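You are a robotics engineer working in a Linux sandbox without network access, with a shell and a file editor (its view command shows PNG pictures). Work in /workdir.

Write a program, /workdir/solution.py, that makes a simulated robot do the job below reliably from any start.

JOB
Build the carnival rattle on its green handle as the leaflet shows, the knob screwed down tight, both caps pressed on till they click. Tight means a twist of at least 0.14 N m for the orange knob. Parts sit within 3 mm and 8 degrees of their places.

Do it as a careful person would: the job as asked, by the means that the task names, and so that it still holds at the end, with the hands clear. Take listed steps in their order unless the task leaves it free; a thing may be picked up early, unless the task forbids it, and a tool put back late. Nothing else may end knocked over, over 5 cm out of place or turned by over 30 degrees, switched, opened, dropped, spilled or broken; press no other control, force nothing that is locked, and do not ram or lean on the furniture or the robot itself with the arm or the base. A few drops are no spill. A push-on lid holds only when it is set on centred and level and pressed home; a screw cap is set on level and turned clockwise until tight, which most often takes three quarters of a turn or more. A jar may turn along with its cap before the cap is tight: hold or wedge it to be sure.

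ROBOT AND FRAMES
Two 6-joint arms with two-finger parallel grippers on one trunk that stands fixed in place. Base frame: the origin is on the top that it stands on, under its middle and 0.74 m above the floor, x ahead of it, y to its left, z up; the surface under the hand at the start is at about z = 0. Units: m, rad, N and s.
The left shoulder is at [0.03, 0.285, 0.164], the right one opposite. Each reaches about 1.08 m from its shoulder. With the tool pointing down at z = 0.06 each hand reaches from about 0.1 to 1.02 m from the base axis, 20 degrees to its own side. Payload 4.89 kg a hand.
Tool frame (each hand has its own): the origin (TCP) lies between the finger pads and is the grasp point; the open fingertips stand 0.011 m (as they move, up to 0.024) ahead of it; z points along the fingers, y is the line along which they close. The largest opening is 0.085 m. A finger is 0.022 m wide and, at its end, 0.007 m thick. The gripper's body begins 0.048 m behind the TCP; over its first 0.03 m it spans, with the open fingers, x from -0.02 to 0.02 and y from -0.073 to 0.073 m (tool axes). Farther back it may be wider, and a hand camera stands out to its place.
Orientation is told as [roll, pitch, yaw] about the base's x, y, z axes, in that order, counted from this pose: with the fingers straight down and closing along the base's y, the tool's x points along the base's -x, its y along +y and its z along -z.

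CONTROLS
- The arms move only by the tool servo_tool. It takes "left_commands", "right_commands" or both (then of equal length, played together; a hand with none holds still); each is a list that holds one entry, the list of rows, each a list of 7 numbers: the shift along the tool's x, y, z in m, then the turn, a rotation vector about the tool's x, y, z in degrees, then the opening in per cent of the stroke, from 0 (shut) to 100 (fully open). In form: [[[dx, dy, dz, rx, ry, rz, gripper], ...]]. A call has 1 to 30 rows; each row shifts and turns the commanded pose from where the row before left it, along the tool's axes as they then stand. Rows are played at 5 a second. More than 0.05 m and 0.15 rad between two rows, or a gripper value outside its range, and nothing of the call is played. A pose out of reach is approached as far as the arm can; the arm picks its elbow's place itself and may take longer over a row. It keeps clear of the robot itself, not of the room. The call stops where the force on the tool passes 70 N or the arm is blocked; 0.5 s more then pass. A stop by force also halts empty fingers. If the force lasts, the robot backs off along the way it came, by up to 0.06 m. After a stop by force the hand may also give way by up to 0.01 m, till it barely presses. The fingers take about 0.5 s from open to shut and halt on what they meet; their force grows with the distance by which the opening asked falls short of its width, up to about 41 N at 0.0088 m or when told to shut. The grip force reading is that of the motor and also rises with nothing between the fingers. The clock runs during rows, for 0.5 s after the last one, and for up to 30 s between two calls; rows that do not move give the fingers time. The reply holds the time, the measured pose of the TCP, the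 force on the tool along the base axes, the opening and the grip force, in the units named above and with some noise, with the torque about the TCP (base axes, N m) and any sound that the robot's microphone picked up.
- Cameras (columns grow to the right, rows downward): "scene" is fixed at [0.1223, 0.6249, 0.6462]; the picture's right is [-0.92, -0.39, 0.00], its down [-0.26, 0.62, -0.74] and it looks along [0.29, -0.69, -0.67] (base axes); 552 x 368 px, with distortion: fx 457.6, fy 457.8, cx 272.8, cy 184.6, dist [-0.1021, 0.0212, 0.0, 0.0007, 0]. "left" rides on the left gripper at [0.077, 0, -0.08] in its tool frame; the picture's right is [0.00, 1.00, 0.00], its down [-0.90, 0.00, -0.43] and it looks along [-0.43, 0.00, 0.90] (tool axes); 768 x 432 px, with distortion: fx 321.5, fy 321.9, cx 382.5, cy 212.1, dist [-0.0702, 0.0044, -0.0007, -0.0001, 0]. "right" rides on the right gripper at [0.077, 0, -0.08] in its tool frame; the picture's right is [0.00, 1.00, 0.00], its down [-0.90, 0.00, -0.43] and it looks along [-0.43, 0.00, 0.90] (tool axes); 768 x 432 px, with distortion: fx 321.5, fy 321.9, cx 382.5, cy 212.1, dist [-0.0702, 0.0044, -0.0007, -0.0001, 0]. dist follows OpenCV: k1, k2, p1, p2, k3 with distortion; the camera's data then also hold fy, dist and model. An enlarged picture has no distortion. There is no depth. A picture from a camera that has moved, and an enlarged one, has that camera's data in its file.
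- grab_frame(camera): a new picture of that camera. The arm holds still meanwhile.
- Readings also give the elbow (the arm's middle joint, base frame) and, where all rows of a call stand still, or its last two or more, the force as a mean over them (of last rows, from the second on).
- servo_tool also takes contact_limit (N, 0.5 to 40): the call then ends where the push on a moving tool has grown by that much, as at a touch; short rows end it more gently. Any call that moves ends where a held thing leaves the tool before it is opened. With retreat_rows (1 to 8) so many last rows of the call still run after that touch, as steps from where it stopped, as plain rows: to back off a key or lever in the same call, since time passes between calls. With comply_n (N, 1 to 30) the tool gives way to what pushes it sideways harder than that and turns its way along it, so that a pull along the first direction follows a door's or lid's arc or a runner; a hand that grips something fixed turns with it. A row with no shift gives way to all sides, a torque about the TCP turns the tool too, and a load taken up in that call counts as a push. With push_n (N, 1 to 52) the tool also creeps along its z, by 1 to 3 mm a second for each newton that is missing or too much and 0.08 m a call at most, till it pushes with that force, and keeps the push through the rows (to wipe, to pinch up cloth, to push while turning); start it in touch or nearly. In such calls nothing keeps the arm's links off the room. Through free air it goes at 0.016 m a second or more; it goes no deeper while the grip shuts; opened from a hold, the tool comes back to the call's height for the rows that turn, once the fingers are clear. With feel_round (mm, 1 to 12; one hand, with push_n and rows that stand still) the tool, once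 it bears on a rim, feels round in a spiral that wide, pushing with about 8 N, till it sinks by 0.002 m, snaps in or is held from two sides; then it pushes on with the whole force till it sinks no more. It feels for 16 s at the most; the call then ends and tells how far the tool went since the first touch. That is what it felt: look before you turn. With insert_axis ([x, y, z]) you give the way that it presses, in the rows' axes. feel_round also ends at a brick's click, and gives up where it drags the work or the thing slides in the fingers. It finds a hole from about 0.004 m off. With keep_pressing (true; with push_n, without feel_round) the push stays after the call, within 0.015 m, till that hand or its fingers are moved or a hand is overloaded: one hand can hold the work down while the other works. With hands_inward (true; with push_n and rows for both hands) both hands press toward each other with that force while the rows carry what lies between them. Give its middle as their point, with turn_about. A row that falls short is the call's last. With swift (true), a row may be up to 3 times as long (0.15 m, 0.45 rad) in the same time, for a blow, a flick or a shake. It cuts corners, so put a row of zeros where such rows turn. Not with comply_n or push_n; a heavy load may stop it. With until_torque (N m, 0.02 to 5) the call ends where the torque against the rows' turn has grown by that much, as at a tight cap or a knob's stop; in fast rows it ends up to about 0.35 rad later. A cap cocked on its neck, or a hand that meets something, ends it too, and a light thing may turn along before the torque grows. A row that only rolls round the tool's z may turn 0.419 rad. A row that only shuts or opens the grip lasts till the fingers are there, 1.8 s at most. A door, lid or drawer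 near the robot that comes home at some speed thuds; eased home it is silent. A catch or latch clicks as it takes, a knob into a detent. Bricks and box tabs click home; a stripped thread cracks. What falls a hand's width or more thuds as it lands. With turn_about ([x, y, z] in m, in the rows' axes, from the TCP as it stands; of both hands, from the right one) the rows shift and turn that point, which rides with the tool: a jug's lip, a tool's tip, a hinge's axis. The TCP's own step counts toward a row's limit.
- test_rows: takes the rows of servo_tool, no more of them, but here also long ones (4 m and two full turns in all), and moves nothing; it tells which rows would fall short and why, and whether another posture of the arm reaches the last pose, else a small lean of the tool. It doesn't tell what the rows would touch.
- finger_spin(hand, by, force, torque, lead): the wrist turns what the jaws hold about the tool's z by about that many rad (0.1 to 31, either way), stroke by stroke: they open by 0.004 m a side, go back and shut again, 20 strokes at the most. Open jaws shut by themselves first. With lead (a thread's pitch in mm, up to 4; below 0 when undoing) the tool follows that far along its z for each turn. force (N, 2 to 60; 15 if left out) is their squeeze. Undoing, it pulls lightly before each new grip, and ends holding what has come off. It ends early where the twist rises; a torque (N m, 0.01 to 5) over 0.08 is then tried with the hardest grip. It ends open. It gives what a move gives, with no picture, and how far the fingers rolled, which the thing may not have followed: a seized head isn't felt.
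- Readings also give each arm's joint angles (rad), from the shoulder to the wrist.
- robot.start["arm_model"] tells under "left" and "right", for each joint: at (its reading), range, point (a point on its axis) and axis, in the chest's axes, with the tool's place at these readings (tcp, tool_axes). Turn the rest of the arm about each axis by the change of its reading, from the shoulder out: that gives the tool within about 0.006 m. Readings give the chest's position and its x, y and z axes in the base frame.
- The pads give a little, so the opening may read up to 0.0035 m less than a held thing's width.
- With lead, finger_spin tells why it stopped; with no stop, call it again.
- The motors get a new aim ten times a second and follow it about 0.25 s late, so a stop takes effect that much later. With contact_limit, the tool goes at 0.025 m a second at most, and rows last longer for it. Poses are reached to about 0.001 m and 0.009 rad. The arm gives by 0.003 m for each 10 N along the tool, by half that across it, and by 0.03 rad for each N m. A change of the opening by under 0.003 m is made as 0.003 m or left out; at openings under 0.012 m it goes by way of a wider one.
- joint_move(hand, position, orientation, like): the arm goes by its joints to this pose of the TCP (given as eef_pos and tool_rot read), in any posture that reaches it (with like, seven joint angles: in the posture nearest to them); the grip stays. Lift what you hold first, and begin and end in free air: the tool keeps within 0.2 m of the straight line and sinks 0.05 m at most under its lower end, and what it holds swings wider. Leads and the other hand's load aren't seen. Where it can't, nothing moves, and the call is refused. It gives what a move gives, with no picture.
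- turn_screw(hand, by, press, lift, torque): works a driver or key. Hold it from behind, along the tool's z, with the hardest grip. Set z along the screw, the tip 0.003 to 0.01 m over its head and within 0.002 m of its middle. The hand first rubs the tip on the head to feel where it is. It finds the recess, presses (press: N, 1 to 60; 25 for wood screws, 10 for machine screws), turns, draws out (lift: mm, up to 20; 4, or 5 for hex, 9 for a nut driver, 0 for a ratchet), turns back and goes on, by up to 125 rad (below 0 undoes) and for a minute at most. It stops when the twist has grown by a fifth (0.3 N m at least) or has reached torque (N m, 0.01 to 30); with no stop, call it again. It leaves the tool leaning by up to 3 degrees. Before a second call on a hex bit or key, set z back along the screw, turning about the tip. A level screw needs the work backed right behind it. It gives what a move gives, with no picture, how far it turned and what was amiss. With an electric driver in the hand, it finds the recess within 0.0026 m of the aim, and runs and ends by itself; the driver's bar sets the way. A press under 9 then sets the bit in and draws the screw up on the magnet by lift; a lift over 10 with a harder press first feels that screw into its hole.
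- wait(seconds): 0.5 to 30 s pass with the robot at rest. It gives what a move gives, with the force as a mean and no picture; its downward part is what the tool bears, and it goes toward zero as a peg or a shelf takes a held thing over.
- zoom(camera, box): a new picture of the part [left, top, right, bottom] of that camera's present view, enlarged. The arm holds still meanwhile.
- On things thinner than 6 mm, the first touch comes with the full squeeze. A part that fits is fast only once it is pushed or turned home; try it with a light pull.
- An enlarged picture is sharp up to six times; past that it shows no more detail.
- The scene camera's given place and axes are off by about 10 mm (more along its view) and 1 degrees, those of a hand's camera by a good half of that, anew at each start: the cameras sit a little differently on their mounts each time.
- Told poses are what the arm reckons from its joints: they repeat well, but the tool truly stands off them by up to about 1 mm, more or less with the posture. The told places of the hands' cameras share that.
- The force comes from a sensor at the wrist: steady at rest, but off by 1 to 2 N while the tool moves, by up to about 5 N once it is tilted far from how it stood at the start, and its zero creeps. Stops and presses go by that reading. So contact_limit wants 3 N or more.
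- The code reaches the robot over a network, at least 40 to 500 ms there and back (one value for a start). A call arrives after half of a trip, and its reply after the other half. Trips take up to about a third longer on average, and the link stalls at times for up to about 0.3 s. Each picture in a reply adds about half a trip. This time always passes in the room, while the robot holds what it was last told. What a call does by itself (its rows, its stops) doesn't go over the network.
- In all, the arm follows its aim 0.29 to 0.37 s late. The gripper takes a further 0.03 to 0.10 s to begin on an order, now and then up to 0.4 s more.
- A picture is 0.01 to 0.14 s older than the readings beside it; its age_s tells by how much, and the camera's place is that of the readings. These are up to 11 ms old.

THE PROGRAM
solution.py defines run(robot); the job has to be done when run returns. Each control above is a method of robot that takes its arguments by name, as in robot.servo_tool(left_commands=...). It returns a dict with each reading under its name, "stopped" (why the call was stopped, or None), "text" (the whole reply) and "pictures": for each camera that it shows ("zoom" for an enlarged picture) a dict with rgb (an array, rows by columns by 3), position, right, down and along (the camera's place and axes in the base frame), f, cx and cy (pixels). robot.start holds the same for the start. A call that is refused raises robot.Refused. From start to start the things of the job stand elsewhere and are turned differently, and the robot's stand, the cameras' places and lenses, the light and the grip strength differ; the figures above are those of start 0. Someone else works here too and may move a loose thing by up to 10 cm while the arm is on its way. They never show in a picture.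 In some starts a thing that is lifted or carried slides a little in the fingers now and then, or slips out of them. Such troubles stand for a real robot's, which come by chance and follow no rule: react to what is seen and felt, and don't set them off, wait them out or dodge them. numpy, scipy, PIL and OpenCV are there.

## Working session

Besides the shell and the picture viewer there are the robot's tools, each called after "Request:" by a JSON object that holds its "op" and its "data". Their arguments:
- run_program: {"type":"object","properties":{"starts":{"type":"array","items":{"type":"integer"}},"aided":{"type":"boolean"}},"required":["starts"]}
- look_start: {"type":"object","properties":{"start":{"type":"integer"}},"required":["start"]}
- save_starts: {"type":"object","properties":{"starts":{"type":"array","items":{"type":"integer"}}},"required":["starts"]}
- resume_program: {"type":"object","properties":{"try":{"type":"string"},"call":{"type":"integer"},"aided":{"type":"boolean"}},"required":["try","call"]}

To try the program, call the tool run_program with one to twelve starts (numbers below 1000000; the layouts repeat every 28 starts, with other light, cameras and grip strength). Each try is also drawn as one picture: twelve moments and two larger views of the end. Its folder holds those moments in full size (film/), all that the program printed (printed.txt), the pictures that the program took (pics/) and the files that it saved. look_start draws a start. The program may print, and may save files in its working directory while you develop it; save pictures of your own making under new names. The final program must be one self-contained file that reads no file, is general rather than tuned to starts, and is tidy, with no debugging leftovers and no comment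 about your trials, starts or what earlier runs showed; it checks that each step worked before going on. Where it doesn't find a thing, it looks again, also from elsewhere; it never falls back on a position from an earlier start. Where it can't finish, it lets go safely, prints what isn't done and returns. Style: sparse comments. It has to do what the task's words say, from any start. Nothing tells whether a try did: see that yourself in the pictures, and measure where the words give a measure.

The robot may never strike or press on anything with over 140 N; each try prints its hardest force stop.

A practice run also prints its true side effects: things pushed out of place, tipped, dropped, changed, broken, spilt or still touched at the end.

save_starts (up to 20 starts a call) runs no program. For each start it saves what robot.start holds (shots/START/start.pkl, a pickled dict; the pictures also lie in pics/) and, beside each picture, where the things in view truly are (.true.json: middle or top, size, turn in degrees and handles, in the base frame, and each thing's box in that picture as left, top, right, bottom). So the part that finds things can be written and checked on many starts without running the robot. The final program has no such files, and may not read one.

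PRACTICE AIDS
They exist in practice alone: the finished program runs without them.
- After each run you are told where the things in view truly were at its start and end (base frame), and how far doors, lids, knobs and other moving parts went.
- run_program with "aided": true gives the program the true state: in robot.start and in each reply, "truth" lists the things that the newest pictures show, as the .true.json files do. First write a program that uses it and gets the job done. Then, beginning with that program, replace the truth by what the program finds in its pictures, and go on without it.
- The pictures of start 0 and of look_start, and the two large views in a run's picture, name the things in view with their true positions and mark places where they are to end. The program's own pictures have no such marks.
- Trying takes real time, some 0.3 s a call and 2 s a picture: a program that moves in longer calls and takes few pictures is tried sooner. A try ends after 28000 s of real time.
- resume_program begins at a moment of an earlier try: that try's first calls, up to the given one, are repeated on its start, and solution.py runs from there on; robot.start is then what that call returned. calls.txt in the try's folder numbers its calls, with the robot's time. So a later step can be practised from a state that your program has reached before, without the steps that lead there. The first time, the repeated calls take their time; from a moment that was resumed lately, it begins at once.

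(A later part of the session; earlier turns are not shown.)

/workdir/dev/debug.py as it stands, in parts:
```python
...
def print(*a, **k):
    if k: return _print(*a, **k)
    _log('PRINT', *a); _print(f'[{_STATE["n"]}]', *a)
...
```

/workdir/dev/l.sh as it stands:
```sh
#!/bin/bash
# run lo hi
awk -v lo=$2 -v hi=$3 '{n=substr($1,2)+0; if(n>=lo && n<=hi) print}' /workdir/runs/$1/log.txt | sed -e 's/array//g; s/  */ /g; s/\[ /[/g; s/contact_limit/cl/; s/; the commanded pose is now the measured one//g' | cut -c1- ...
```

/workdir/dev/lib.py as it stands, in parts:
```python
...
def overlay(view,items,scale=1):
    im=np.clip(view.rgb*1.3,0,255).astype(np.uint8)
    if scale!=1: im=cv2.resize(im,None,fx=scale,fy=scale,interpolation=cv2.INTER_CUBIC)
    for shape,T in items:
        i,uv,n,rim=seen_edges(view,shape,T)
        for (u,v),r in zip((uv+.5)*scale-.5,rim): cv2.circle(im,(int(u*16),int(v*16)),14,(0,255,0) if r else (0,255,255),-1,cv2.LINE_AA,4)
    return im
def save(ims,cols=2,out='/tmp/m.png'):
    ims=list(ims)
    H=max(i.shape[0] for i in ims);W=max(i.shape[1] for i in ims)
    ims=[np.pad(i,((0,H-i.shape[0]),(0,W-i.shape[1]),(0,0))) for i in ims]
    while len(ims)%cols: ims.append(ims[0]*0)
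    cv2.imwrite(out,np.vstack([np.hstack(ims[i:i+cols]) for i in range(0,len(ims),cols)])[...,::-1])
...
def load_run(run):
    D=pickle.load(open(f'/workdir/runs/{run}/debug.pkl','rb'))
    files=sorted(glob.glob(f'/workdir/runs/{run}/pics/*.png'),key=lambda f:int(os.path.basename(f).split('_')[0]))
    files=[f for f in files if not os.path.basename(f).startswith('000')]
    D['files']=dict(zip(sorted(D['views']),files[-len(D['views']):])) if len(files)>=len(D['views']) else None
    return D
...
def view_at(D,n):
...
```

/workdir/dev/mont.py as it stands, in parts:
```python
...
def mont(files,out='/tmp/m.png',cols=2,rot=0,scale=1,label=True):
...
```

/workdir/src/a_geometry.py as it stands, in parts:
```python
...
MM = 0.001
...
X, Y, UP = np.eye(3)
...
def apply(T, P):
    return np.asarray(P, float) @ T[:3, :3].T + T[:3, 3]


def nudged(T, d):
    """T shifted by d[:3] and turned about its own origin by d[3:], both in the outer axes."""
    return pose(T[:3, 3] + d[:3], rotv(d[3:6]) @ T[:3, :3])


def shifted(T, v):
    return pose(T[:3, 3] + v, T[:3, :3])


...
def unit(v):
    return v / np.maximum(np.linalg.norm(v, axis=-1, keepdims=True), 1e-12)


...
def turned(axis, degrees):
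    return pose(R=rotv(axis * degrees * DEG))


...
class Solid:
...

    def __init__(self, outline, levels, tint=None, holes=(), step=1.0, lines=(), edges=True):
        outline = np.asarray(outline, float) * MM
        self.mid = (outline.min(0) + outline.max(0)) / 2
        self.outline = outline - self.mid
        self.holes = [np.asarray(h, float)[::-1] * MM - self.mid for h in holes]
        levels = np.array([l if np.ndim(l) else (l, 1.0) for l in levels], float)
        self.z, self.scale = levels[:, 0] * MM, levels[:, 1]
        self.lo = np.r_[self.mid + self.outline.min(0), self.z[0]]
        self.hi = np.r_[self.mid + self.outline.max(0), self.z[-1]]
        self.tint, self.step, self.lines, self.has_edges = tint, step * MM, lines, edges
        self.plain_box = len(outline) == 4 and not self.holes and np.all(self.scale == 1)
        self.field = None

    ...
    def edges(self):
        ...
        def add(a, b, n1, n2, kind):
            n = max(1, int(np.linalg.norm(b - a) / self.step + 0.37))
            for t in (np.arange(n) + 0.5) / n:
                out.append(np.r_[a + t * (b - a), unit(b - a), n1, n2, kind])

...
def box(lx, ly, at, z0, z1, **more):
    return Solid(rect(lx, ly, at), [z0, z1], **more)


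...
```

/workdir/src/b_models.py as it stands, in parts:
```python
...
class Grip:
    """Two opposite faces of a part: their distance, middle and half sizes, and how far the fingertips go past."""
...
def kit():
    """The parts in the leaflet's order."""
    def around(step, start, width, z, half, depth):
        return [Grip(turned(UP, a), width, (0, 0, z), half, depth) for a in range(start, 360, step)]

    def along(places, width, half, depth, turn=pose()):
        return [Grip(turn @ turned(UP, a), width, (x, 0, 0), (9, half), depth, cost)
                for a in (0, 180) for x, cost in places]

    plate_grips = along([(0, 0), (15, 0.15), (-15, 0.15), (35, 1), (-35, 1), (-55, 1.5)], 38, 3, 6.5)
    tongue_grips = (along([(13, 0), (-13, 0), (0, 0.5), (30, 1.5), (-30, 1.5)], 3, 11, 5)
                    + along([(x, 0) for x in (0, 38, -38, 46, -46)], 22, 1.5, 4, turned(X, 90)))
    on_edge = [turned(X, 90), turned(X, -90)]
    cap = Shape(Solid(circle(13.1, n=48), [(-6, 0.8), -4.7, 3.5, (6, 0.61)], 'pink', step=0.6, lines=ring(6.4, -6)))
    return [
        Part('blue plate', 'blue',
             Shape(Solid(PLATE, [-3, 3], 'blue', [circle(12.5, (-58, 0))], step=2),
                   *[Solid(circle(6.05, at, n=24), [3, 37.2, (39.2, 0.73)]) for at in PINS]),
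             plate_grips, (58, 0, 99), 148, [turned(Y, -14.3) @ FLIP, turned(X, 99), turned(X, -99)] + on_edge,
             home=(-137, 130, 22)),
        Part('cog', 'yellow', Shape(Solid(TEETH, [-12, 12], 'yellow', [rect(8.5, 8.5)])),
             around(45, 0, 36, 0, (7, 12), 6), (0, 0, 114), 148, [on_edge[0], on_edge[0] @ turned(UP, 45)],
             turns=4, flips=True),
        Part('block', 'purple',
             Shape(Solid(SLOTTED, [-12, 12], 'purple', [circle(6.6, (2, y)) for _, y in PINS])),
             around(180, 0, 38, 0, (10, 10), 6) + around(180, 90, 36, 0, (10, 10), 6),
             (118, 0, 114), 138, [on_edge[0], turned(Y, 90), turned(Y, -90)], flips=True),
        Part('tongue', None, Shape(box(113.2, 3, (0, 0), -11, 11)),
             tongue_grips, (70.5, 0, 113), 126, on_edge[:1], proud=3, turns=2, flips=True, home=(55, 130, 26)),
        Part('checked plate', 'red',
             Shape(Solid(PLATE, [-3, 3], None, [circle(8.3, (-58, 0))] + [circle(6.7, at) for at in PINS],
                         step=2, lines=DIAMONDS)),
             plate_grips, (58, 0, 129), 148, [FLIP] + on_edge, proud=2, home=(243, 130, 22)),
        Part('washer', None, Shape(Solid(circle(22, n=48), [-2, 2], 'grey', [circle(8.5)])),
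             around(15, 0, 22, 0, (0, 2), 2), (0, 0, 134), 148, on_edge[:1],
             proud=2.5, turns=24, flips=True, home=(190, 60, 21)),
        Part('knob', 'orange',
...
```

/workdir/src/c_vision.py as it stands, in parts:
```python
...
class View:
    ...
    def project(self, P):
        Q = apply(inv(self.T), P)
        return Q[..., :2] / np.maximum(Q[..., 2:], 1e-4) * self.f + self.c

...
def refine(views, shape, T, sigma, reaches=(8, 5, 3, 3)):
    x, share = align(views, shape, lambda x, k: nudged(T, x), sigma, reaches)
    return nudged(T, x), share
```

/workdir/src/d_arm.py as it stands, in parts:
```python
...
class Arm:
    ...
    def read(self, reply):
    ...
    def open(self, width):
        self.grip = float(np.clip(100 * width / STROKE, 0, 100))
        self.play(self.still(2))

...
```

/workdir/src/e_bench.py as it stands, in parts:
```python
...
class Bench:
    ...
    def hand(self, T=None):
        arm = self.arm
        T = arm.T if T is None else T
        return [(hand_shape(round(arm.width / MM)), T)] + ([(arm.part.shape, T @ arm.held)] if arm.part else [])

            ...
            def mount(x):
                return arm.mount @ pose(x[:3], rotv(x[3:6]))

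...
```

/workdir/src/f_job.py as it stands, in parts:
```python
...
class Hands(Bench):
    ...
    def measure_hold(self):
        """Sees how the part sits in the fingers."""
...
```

View /workdir/runs/019_start4/film.png

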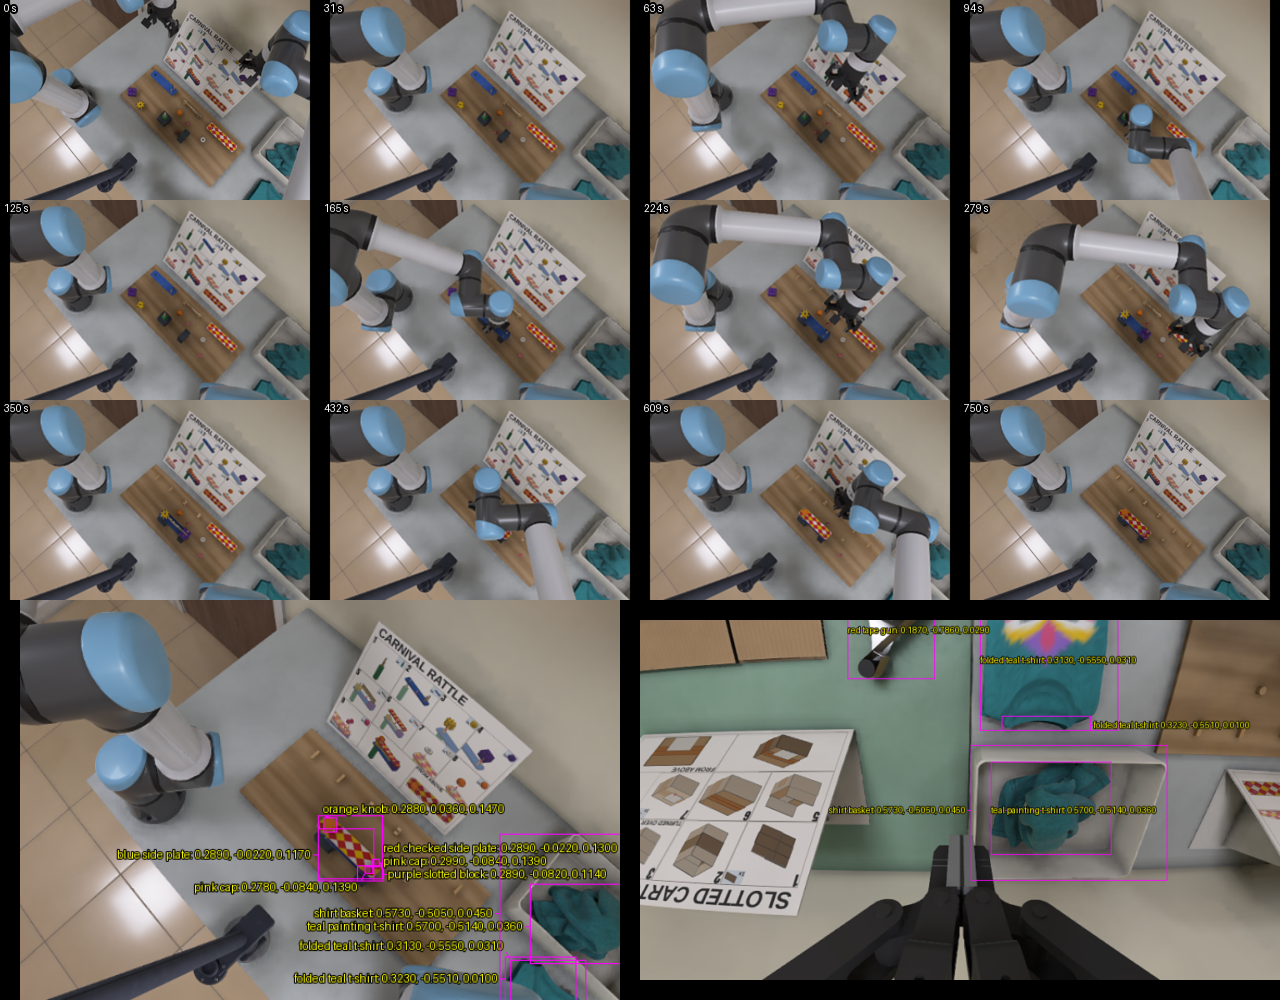

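```bash
cd /workdir && cp -r src src_v2 && python3 - <<'EOF'
import sys
sys.path.insert(0,'dev');from mont import mont
f=['runs/019_start0/v0137.jpg','runs/019_start0/v0155.jpg','runs/019_start2/v0092.jpg','runs/019_start2/v0094.jpg','runs/019_start2/v0284.jpg','runs/019_start4/v0292.jpg']
mont(f,cols=2,scale=1,label=False)
EOF
dev/l.sh 019_start0 130 165 170; dev/l.sh 019_start2 90 98 170 | grep fit;  dev/l.sh 019_start4 288 305 170 | grep -v servo
```

```text
[130 262s] servo r 6 p [367.3 -57.3 64.9] r [0.1 -0.1 90. ] F [0.5 1.5 -0.5] M [-0.21 0.06 0. ] w 0.0027 
[131 264s] servo r 4 p [367.2 -56.1 115.7] r [0.1 -0.1 90. ] F [0.2 0.8 0.4] M [-0.12 0.02 0.01] w 0.0027 
[132 266s] servo r 4 p [367.2 -55.9 215. ] r [0.1 -0.1 90. ] F [0.2 0.9 0.5] M [-0.14 0.04 0. ] w 0.0027 
[132 266s] >> set_on:tongue
[132 266s] >>> sight_guide:tongue:block
[133 268s] servo r 5 p [237.1 -73. 214.1] r [0.1 -0.1 90. ] F [0.6 1.7 0.1] M [-0.23 0.09 0.02] w 0.0027 
[134 268s] fit 134 set_on:tongue/sight_guide:tongue:block 0.91 229 (([119.39, -0.35, 114.85]), ([0.13, 0.08, -0.03]))
[134 268s] >>> sight_guide:tongue
[135 270s] servo r 4 p [272.9 -43.5 214. ] r [-0.2 -0.1 89.5] F [0.1 0.8 0.7] M [-0.12 0.02 0.02] w 0.0027 
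[136 270s] fit 136 set_on:tongue/sight_guide:tongue 0.91 192 (([1.02, 0.4 , 0.09]), ([-0.08, -0.13, 0.08]))
[136 270s] >>> measure_hold
[137 270s] fit 137 set_on:tongue/measure_hold 0.9 227 (([41.48, 35.4 , 196.31]), ([0.39, -5.68, -1.05]))
[137 270s] held [12.27 0.25 17.06] axis [-5.78 0.25]
[138 273s] servo r 4 p [237.1 -75.8 161. ] r [0.3 -5.7 90.1] F [0.4 0.8 0.6] M [-0.12 0.03 0.03] w 0.0027 
[139 274s] servo r 4 p [238. -75.3 160.7] r [0.3 -5.7 89.9] F [-0.4 1.1 1.2] M [-0.16 -0.09 0.02] w 0.0027 
[140 276s] servo r 4 p [237.6 -75.5 160.7] r [0.3 -5.7 90. ] F [-0.9 0.6 1.1] M [-0.11 -0.14 -0.01] w 0.0027 
[141 278s] servo r 4 p [237.7 -76.3 161. ] r [0. -5.8 90.1] F [-0.1 1.1 0.6] M [-0.16 -0.01 0.01] w 0.0027 
[142 279s] servo r 4 p [238. -76.2 160.8] r [0.5 -5.7 90. ] F [-0.3 0.9 0.9] M [-0.14 -0.05 0.01] w 0.0027 
[143 281s] servo r 4 p [237.8 -76.2 160.7] r [0. -5.8 90. ] F [0.4 0.6 0.3] M [-0.08 0.06 0.03] w 0.0027 
[144 283s] servo r 4 p [237.2 -75.6 160.6] r [0.3 -5.7 90. ] F [-0.2 1. 1.2] M [-0.16 -0.02 0.01] w 0.0027 
[145 284s] servo r 4 p [237.9 -75.6 161.2] r [0.3 -5.7 90.1] F [0.5 -0.1 0.4] M [0.02 0.07 0.02] w 0.0027 
[146 288s] servo r 16 {'cl': 8} p [237.6 -75.1 135.2] r [0.3 -5.1 90. ] F [-0.1 2. 7.3] M [-0.52 0.08 -0.01] w 0.0027 
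[146 288s] TROUBLE the tongue did not go on
[146 288s] PRINT Trying again: the tongue did not go on
[147 291s] servo r 6 p [237.6 -76.3 152.3] r [0.3 -5.7 90.1] F [0.4 0.6 0. ] M [-0.08 0.05 0.02] w 0.0027 
[148 292s] servo r 2 p [237.4 -76.3 160.7] r [0.3 -5.7 90.1] F [-0.1 1.1 0.6] M [-0.16 -0.01 0. ] w 0.0027 
[149 293s] servo r 3 p [237.9 -76.2 214.1] r [0.3 -5.7 90.1] F [0.2 0.3 0.2] M [-0.04 0.02 0.01] w 0.0027 
[149 293s] > fit:tongue
[149 293s] >> plan:tongue
[150 293s] plan right cost 0.65 heading/lean [(90, 6)] tilt 0 bite 1000.0 open -3
[150 293s] >> set_on:tongue
[150 293s] >>> sight_guide:tongue:block
[151 295s] servo r 3 p [257.7 -76.5 214.1] r [0. -5.9 90.1] F [-0.1 1.1 0.9] M [-0.18 -0.02 0.02] w 0.0027 
[152 295s] fit 152 set_on:tongue/sight_guide:tongue:block 0.94 312 (([119.87, -0.4 , 114.75]), ([0.1 , -0.02, -0.37]))
[152 295s] >>> sight_guide:tongue
[153 297s] servo r 4 p [202.7 -46.6 213.8] r [0.4 -6. 90. ] F [0.6 0.9 1.3] M [-0.14 0.09 0.02] w 0.0027 
[154 297s] fit 154 set_on:tongue/sight_guide:tongue 0.92 186 (([1.64, 0.36, 0.16]), ([-0.1 , -0.15, 0.13]))
[154 297s] >>> measure_hold
[155 297s] fit 155 set_on:tongue/measure_hold 0.91 222 (([42.61, -34.92, 196.18]), ([-0.03, -1.22, -0.38]))
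[155 297s] held [12.39 0.32 15.8 ] axis [-7.22 0.37]
[156 300s] servo r 4 p [237.8 -76.7 159.8] r [0.5 -7.2 90.1] F [0.2 1. 1.1] M [-0.16 0.02 0.03] w 0.0027 
[157 304s] servo r 16 {'cl': 8} p [237.8 -75.2 133.8] r [0.3 -6.7 89.8] F [-1.3 1.6 7.2] M [-0.58 0.07 -0.07] w 0.0033 
[157 304s] >>> release
[158 306s] servo r 2 p [237.9 -75.1 133.8] r [0.2 -6.6 89.8] F [0.2 1.3 1.1] M [-0.21 0.02 0.01] w 0.0108 
[159 308s] servo r 6 p [237.5 -78.2 151.3] r [0.4 -7.1 89.7] F [-0.3 1.2 0.6] M [-0.17 -0.04 0. ] w 0.0108 
[160 310s] servo r 4 p [238.4 -84.4 201.3] r [0.5 -7.1 89.7] F [0.2 0.8 0.6] M [-0.11 0.03 0.02] w 0.0108 
[161 311s] servo r 2 p [238.3 -84.5 210.4] r [0.5 -7.1 89.7] F [0. 1.2 0.5] M [-0.17 0.01 0.01] w 0.0108 
[161 311s] >> confirm:tongue
[161 311s] >>> study:tongue
[162 314s] servo r 13 p [274.6 -20.4 225.5] r [0. 22. 0.2] F [0.7 0.5 0.8] M [-0.09 0.07 0.03] w 0.0852 
[164 317s] servo r 5 p [274.4 -160.2 225.6] r [0.2 22. 0.3] F [0.8 0.4 1.2] M [-0.09 0.08 0.03] w 0.0852 
[165 317s] fit 163 confirm:tongue/study:tongue 0.99 325 (([70.75, 0.7 , 113.76]), ([0.95, 0.18, -0.73]))
[165 317s] fit 165 confirm:tongue/study:tongue 0.99 333 (([70.75, 0.7 , 113.76]), ([0.95, 0.18, -0.73]))
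[165 317s] study tongue (([70.75, 0.7 , 113.76]), ([1. , 0.2, -0.7]), 1)
[165 317s] > fit:checked plate
[165 317s] >> plan:checked plate
[94 170s] fit 92 confirm:cog/study:cog 0.54 430 (([0.31, 0.64, 113.75]), ([-0.14, 0.06, 1.12]))
[94 170s] fit 94 confirm:cog/study:cog 0.54 445 (([0.31, 0.64, 113.75]), ([-0.14, 0.06, 1.12]))
[98 175s] fit 96 confirm:cog/study:cog 0.64 626 (([0.4 , 0.63, 114.35]), ([0.12, -0.02, 0.22]))
[98 175s] fit 98 confirm:cog/study:cog 0.64 511 (([0.4 , 0.63, 114.35]), ([0.12, -0.02, 0.22]))
[98 175s] > fit:block
[288 666s] plan right cost 0.76 heading/lean [(45, 0), (15, 0)] tilt 0 bite 7.0 open 10
[288 666s] >> grasp:second cap
[291 679s] >>> glance:second cap
[292 679s] fit 292 grasp:second cap/glance:second cap 0.0 147 (([234.79, 3.01, 17.78]), ([0.07, 0.37, 60.02]))
[292 679s] glance second cap None
[292 679s] TROUBLE the second cap is no longer where it was
[292 679s] PRINT Trying again: the second cap is no longer where it was
[295 685s] > fit:second cap
[295 685s] >> scan
[297 688s] >>> glance:second cap
[298 688s] fit 298 scan/glance:second cap 0.95 147 (([309.45, -26.05, 17.07]), ([-0.06, -0.03, 97.2 ]))
[298 688s] glance second cap (([309.45, -26.05, 17.07]), ([-0.1, -0. , 97.2]), 0)
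[298 688s] >> plan:second cap
[299 688s] plan right cost 0.76 heading/lean [(52, 0), (15, 0)] tilt 0 bite 7.0 open 10
[299 688s] >> grasp:second cap
[302 701s] >>> glance:second cap
[303 701s] fit 303 grasp:second cap/glance:second cap 0.92 147 (([308.43, -26.88, 17.66]), ([0.02, -0.01, 97.2 ]))
[303 701s] glance second cap (([308.43, -26.88, 17.66]), ([0. , -0. , 97.2]), 0)
```

View /tmp/m.png

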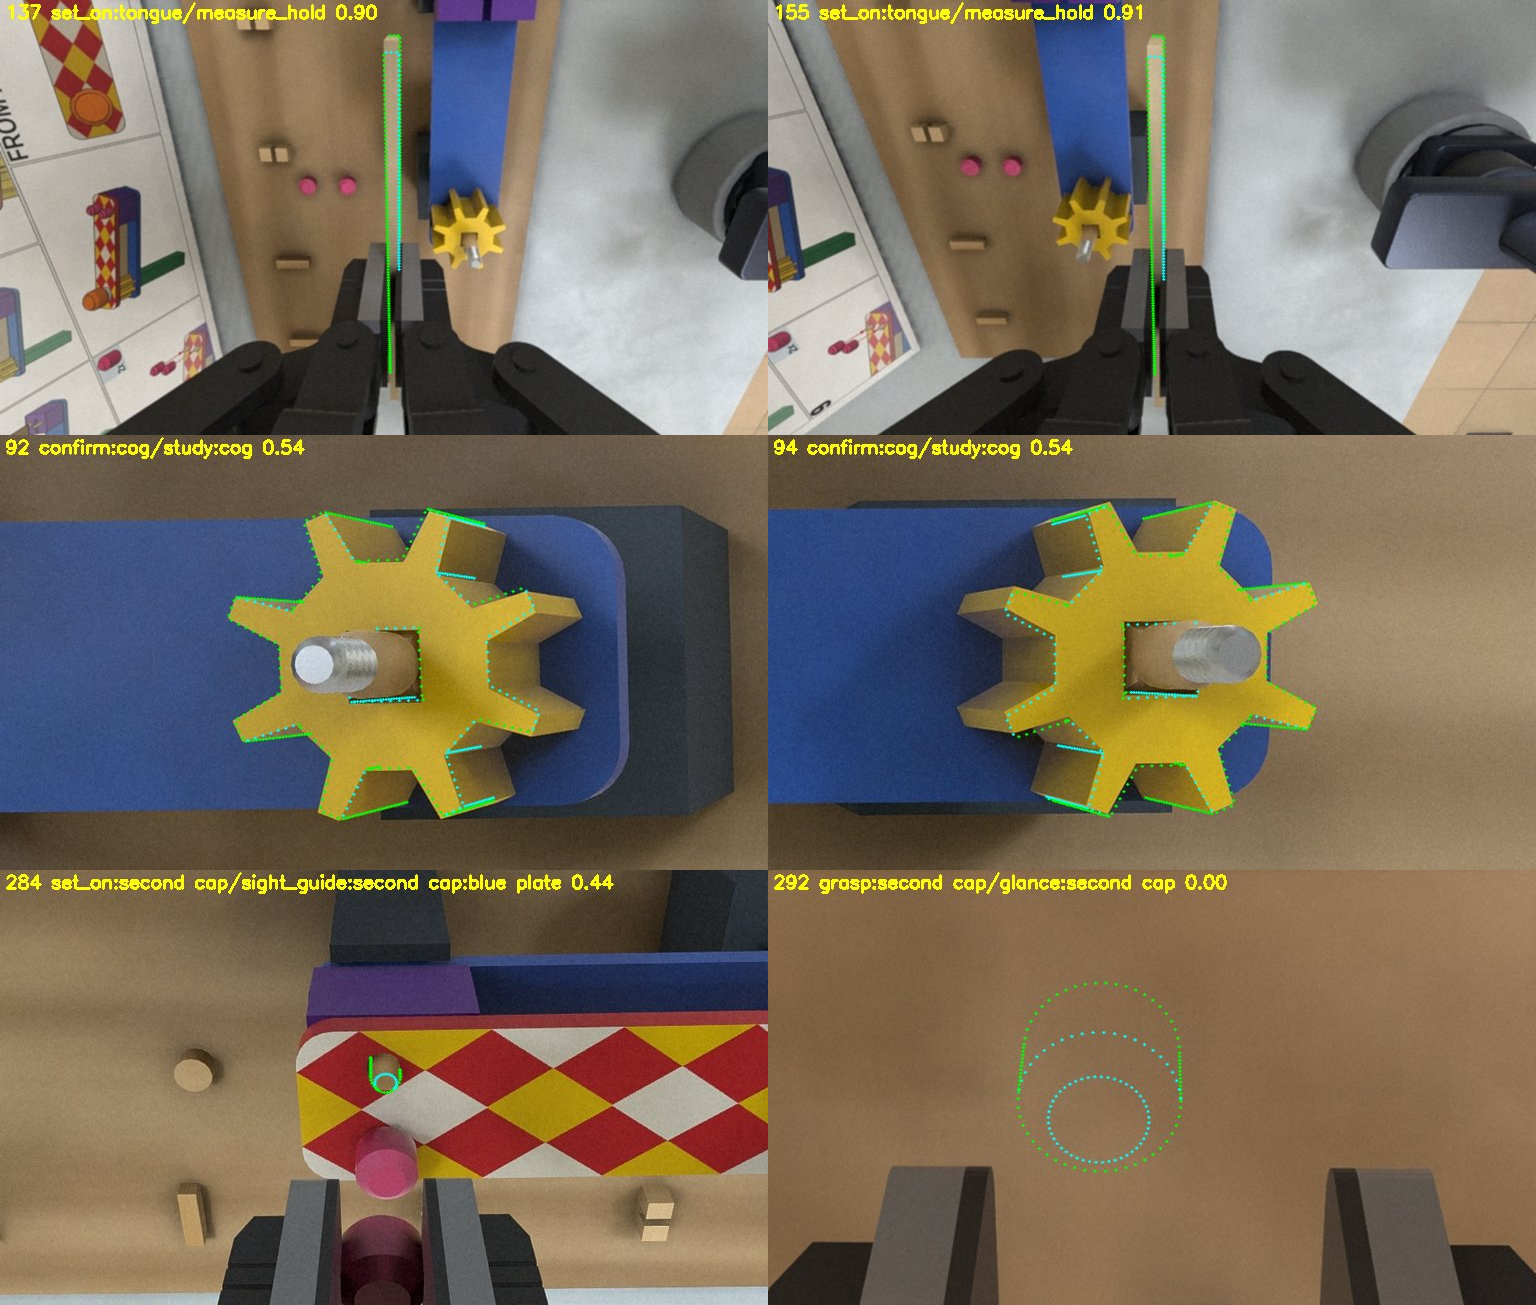

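```bash
cd /workdir && cat > dev/t1.py <<'EOF'
exec(open('/workdir/dev/lib.py').read())
ims=[]
for run,n in (('019_start0',137),('019_start0',155),('019_start2',139),('019_start4',153)):
    D=load_run(run);J,v=view_at(D,n);arm=J.arm;v.screens=J.hand()[:1]
    print(run,n,arm.mount[:3,3]*1e3,arm.held[:3,3]*1e3,np.degrees(arm.held[:2,2]),v.f)
    T=arm.T@arm.held
    for items in ([],[(J.tongue.shape,T)]):
        im=overlay(v,items,4);u=int(v.project(apply(T,(0,0,0)))[0]*4)
        ims.append(im[:,u-90:u+90][:1740])
save([cv2.resize(i,None,fx=.8,fy=.8,interpolation=cv2.INTER_AREA) for i in ims],8)
EOF
python3 dev/t1.py
```

```text
019_start0 137 [ 73.87   3.47 -82.4 ] [12.99 -0.31 18.48] [-0.11 -0.02] 388.6
019_start0 155 [ 73.87   3.47 -82.4 ] [12.27  0.25 17.06] [-5.78  0.25] 398.2
019_start2 139 [ 74.33   0.05 -77.31] [-12.67   0.21  19.03] [0.07 0.05] 434.3
019_start4 153 [ 72.86  -1.24 -70.79] [-12.88   0.09  19.56] [-0.12  0.18] 417.1
```

View /tmp/m.png

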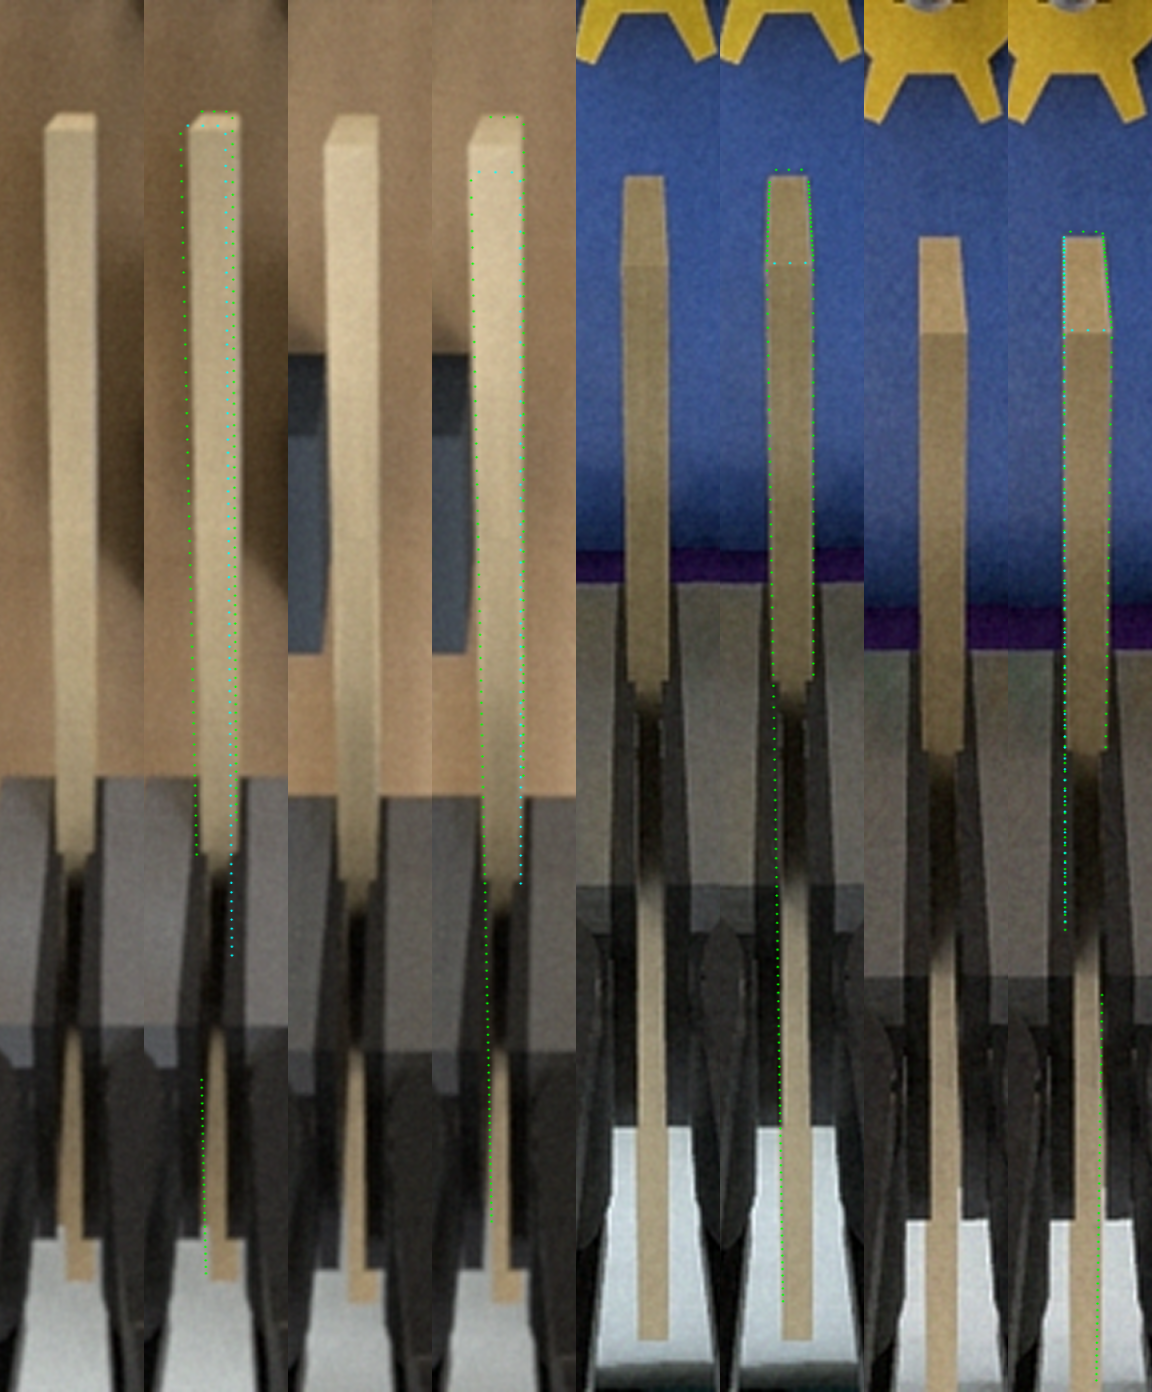

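```bash
cd /workdir && cat > dev/sub.py <<'EOF'
def sub(p, *pairs):
    p='/workdir/'+p; s=open(p).read()
    for a,b in pairs:
        assert s.count(a)>=1, (p,a)
        s=s.replace(a,b)
    open(p,'w').write(s)
EOF
python3 - <<'EOF'
exec(open('/workdir/dev/sub.py').read())
sub('src/a_geometry.py',
("step=1.0, lines=(), edges=True):","step=1.0, least=1, lines=(), edges=True):"),
("self.tint, self.step, self.lines, self.has_edges = tint, step * MM, lines, edges","self.tint, self.step, self.least, self.lines, self.has_edges = tint, step * MM, least, lines, edges"),
("n = max(1, int(np.linalg.norm(b - a) / self.step + 0.37))","n = max(self.least, int(np.linalg.norm(b - a) / self.step + 0.37))"))
sub('src/b_models.py',
("""        return [Grip(turn @ turned(UP, a), width, (x, 0, 0), (9, half), depth, cost)
                for a in (0, 180) for x, cost in places]
""","""        return [Grip(turn @ turned(UP, a), width, (s * x, 0, 0), (9, half), depth, cost)
                for a, s in ((0, 1), (180, -1)) for x, cost in places]
"""),
("(35, 1), (-35, 1), (-55, 1.5)]","(35, 1), (-35, 1), (55, 1.5), (-55, 1.5)]"),
("[(13, 0), (-13, 0), (0, 0.5), (30, 1.5), (-30, 1.5)]","[(-13, 0), (0, 1), (13, 1.5), (-30, 1.5), (30, 2)]"),
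("box(113.2, 3, (0, 0), -11, 11))","box(113.2, 3, (0, 0), -11, 11, step=1.5, least=14))"),
("on_edge[:1], proud=3, turns=2","on_edge[:1], proud=5, turns=2"))
sub('src/c_vision.py',
('''    x, share = align(views, shape, lambda x, k: nudged(T, x), sigma, reaches)
''','''    """The pose near T that fits best, and its share; two views may disagree a little across their baseline."""
    across = unit(np.cross((views[-1].T - views[0].T)[:3, 3], UP))
    x, share = align(views, shape, lambda x, k: shifted(nudged(T, x), (k - 0.5) * x[6] * across), [*sigma, MM], reaches)
'''))
EOF
cat > dev/t1.py <<'EOF'
exec(open('/workdir/dev/lib.py').read())
for run in sys.argv[2:]:
    D=load_run(run)
    for n,d in D['views'].items():
        if 'measure_hold' not in d['tag']: continue
        J,v=view_at(D,n);arm=J.arm
        if sys.argv[1] not in arm.part.name: continue
        arm.view=lambda p:v;H=arm.held;sh=[]
        a0=align
        def align(*a,**k):
            r=a0(*a,**k);sh.append(round(float(r[1]),2));return r
        try: J.measure_hold()
        except Trouble as e: print(e)
        align=a0
        print(run,n,arm.part.name,'prior',H[:3,3]*1e3,np.degrees(H[:2,2]),'->',arm.held[:3,3]*1e3,np.degrees(arm.held[:2,2]),sh)
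EOF
python3 dev/t1.py tongue 019_start0 019_start2 019_start4 018_start0 018_start2 018_start3 010_start0 011_start0 011_start6 2>&1 | tail -20
```

```text
019_start0 137 tongue prior [12.99 -0.31 18.48] [-0.11 -0.02] -> [12.99  0.22 18.02] [3.47 0.03] [0.8, 0.8, 0.77, 0.91]
019_start0 155 tongue prior [12.27  0.25 17.06] [-5.78  0.25] -> [12.4   0.32 16.15] [-10.95   0.57] [0.77, 0.77, 0.88, 0.77, 0.89, 0.76, 0.87, 0.74, 0.84, 0.74, 0.74, 0.76]
019_start2 139 tongue prior [-12.67   0.21  19.03] [0.07 0.05] -> [-13.     0.14  18.28] [0.79 0.08] [0.94]
019_start4 153 tongue prior [-12.88   0.09  19.56] [-0.12  0.18] -> [-13.09   0.32  18.74] [0.39 0.07] [0.91]
018_start0 120 tongue prior [12.75 -0.44 18.62] [-0.21  0.18] -> [12.58 -0.08 18.27] [-0.51 -0.46] [0.74, 0.74, 0.76, 0.72, 0.87, 0.72, 0.85, 0.71, 0.89, 0.74, 0.84, 0.71]
018_start0 128 tongue prior [17.44  0.09 16.93] [-11.52   0.5 ] -> [17.52 -0.07 16.42] [-11.94   0.51] [0.83]
018_start0 137 tongue prior [17.26 -0.07 16.43] [-11.37   0.52] -> [19.84  0.   15.26] [-13.71   0.64] [0.88, 0.88, 0.9]
018_start0 145 tongue prior [17.64 -0.01 15.49] [-12.08   0.63] -> [17.81 -0.05 15.44] [-12.48   0.61] [0.84]
018_start2 169 tongue prior [13.49  0.2  19.71] [-0.01  0.03] -> [13.94 -0.05 21.07] [1.99 0.04] [0.87]
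018_start3 174 tongue prior [12.84  0.07 18.85] [ 0.2  -0.25] -> [13.25 -0.05 18.66] [ 0.64 -0.23] [0.91]
011_start0 120 tongue prior [13.4  -0.21 18.8 ] [ 0.06 -0.28] -> [13.53 -0.07 18.54] [ 1.88 -0.76] [0.72, 0.72, 0.67, 0.72, 0.84, 0.71, 0.83, 0.7, 0.86, 0.72, 0.79, 0.71]
011_start6 111 tongue prior [13.41 -0.09 19.84] [-0.27 -0.14] -> [13.68 -0.05 19.4 ] [-0.36 -0.03] [0.77, 0.77, 0.81]
```

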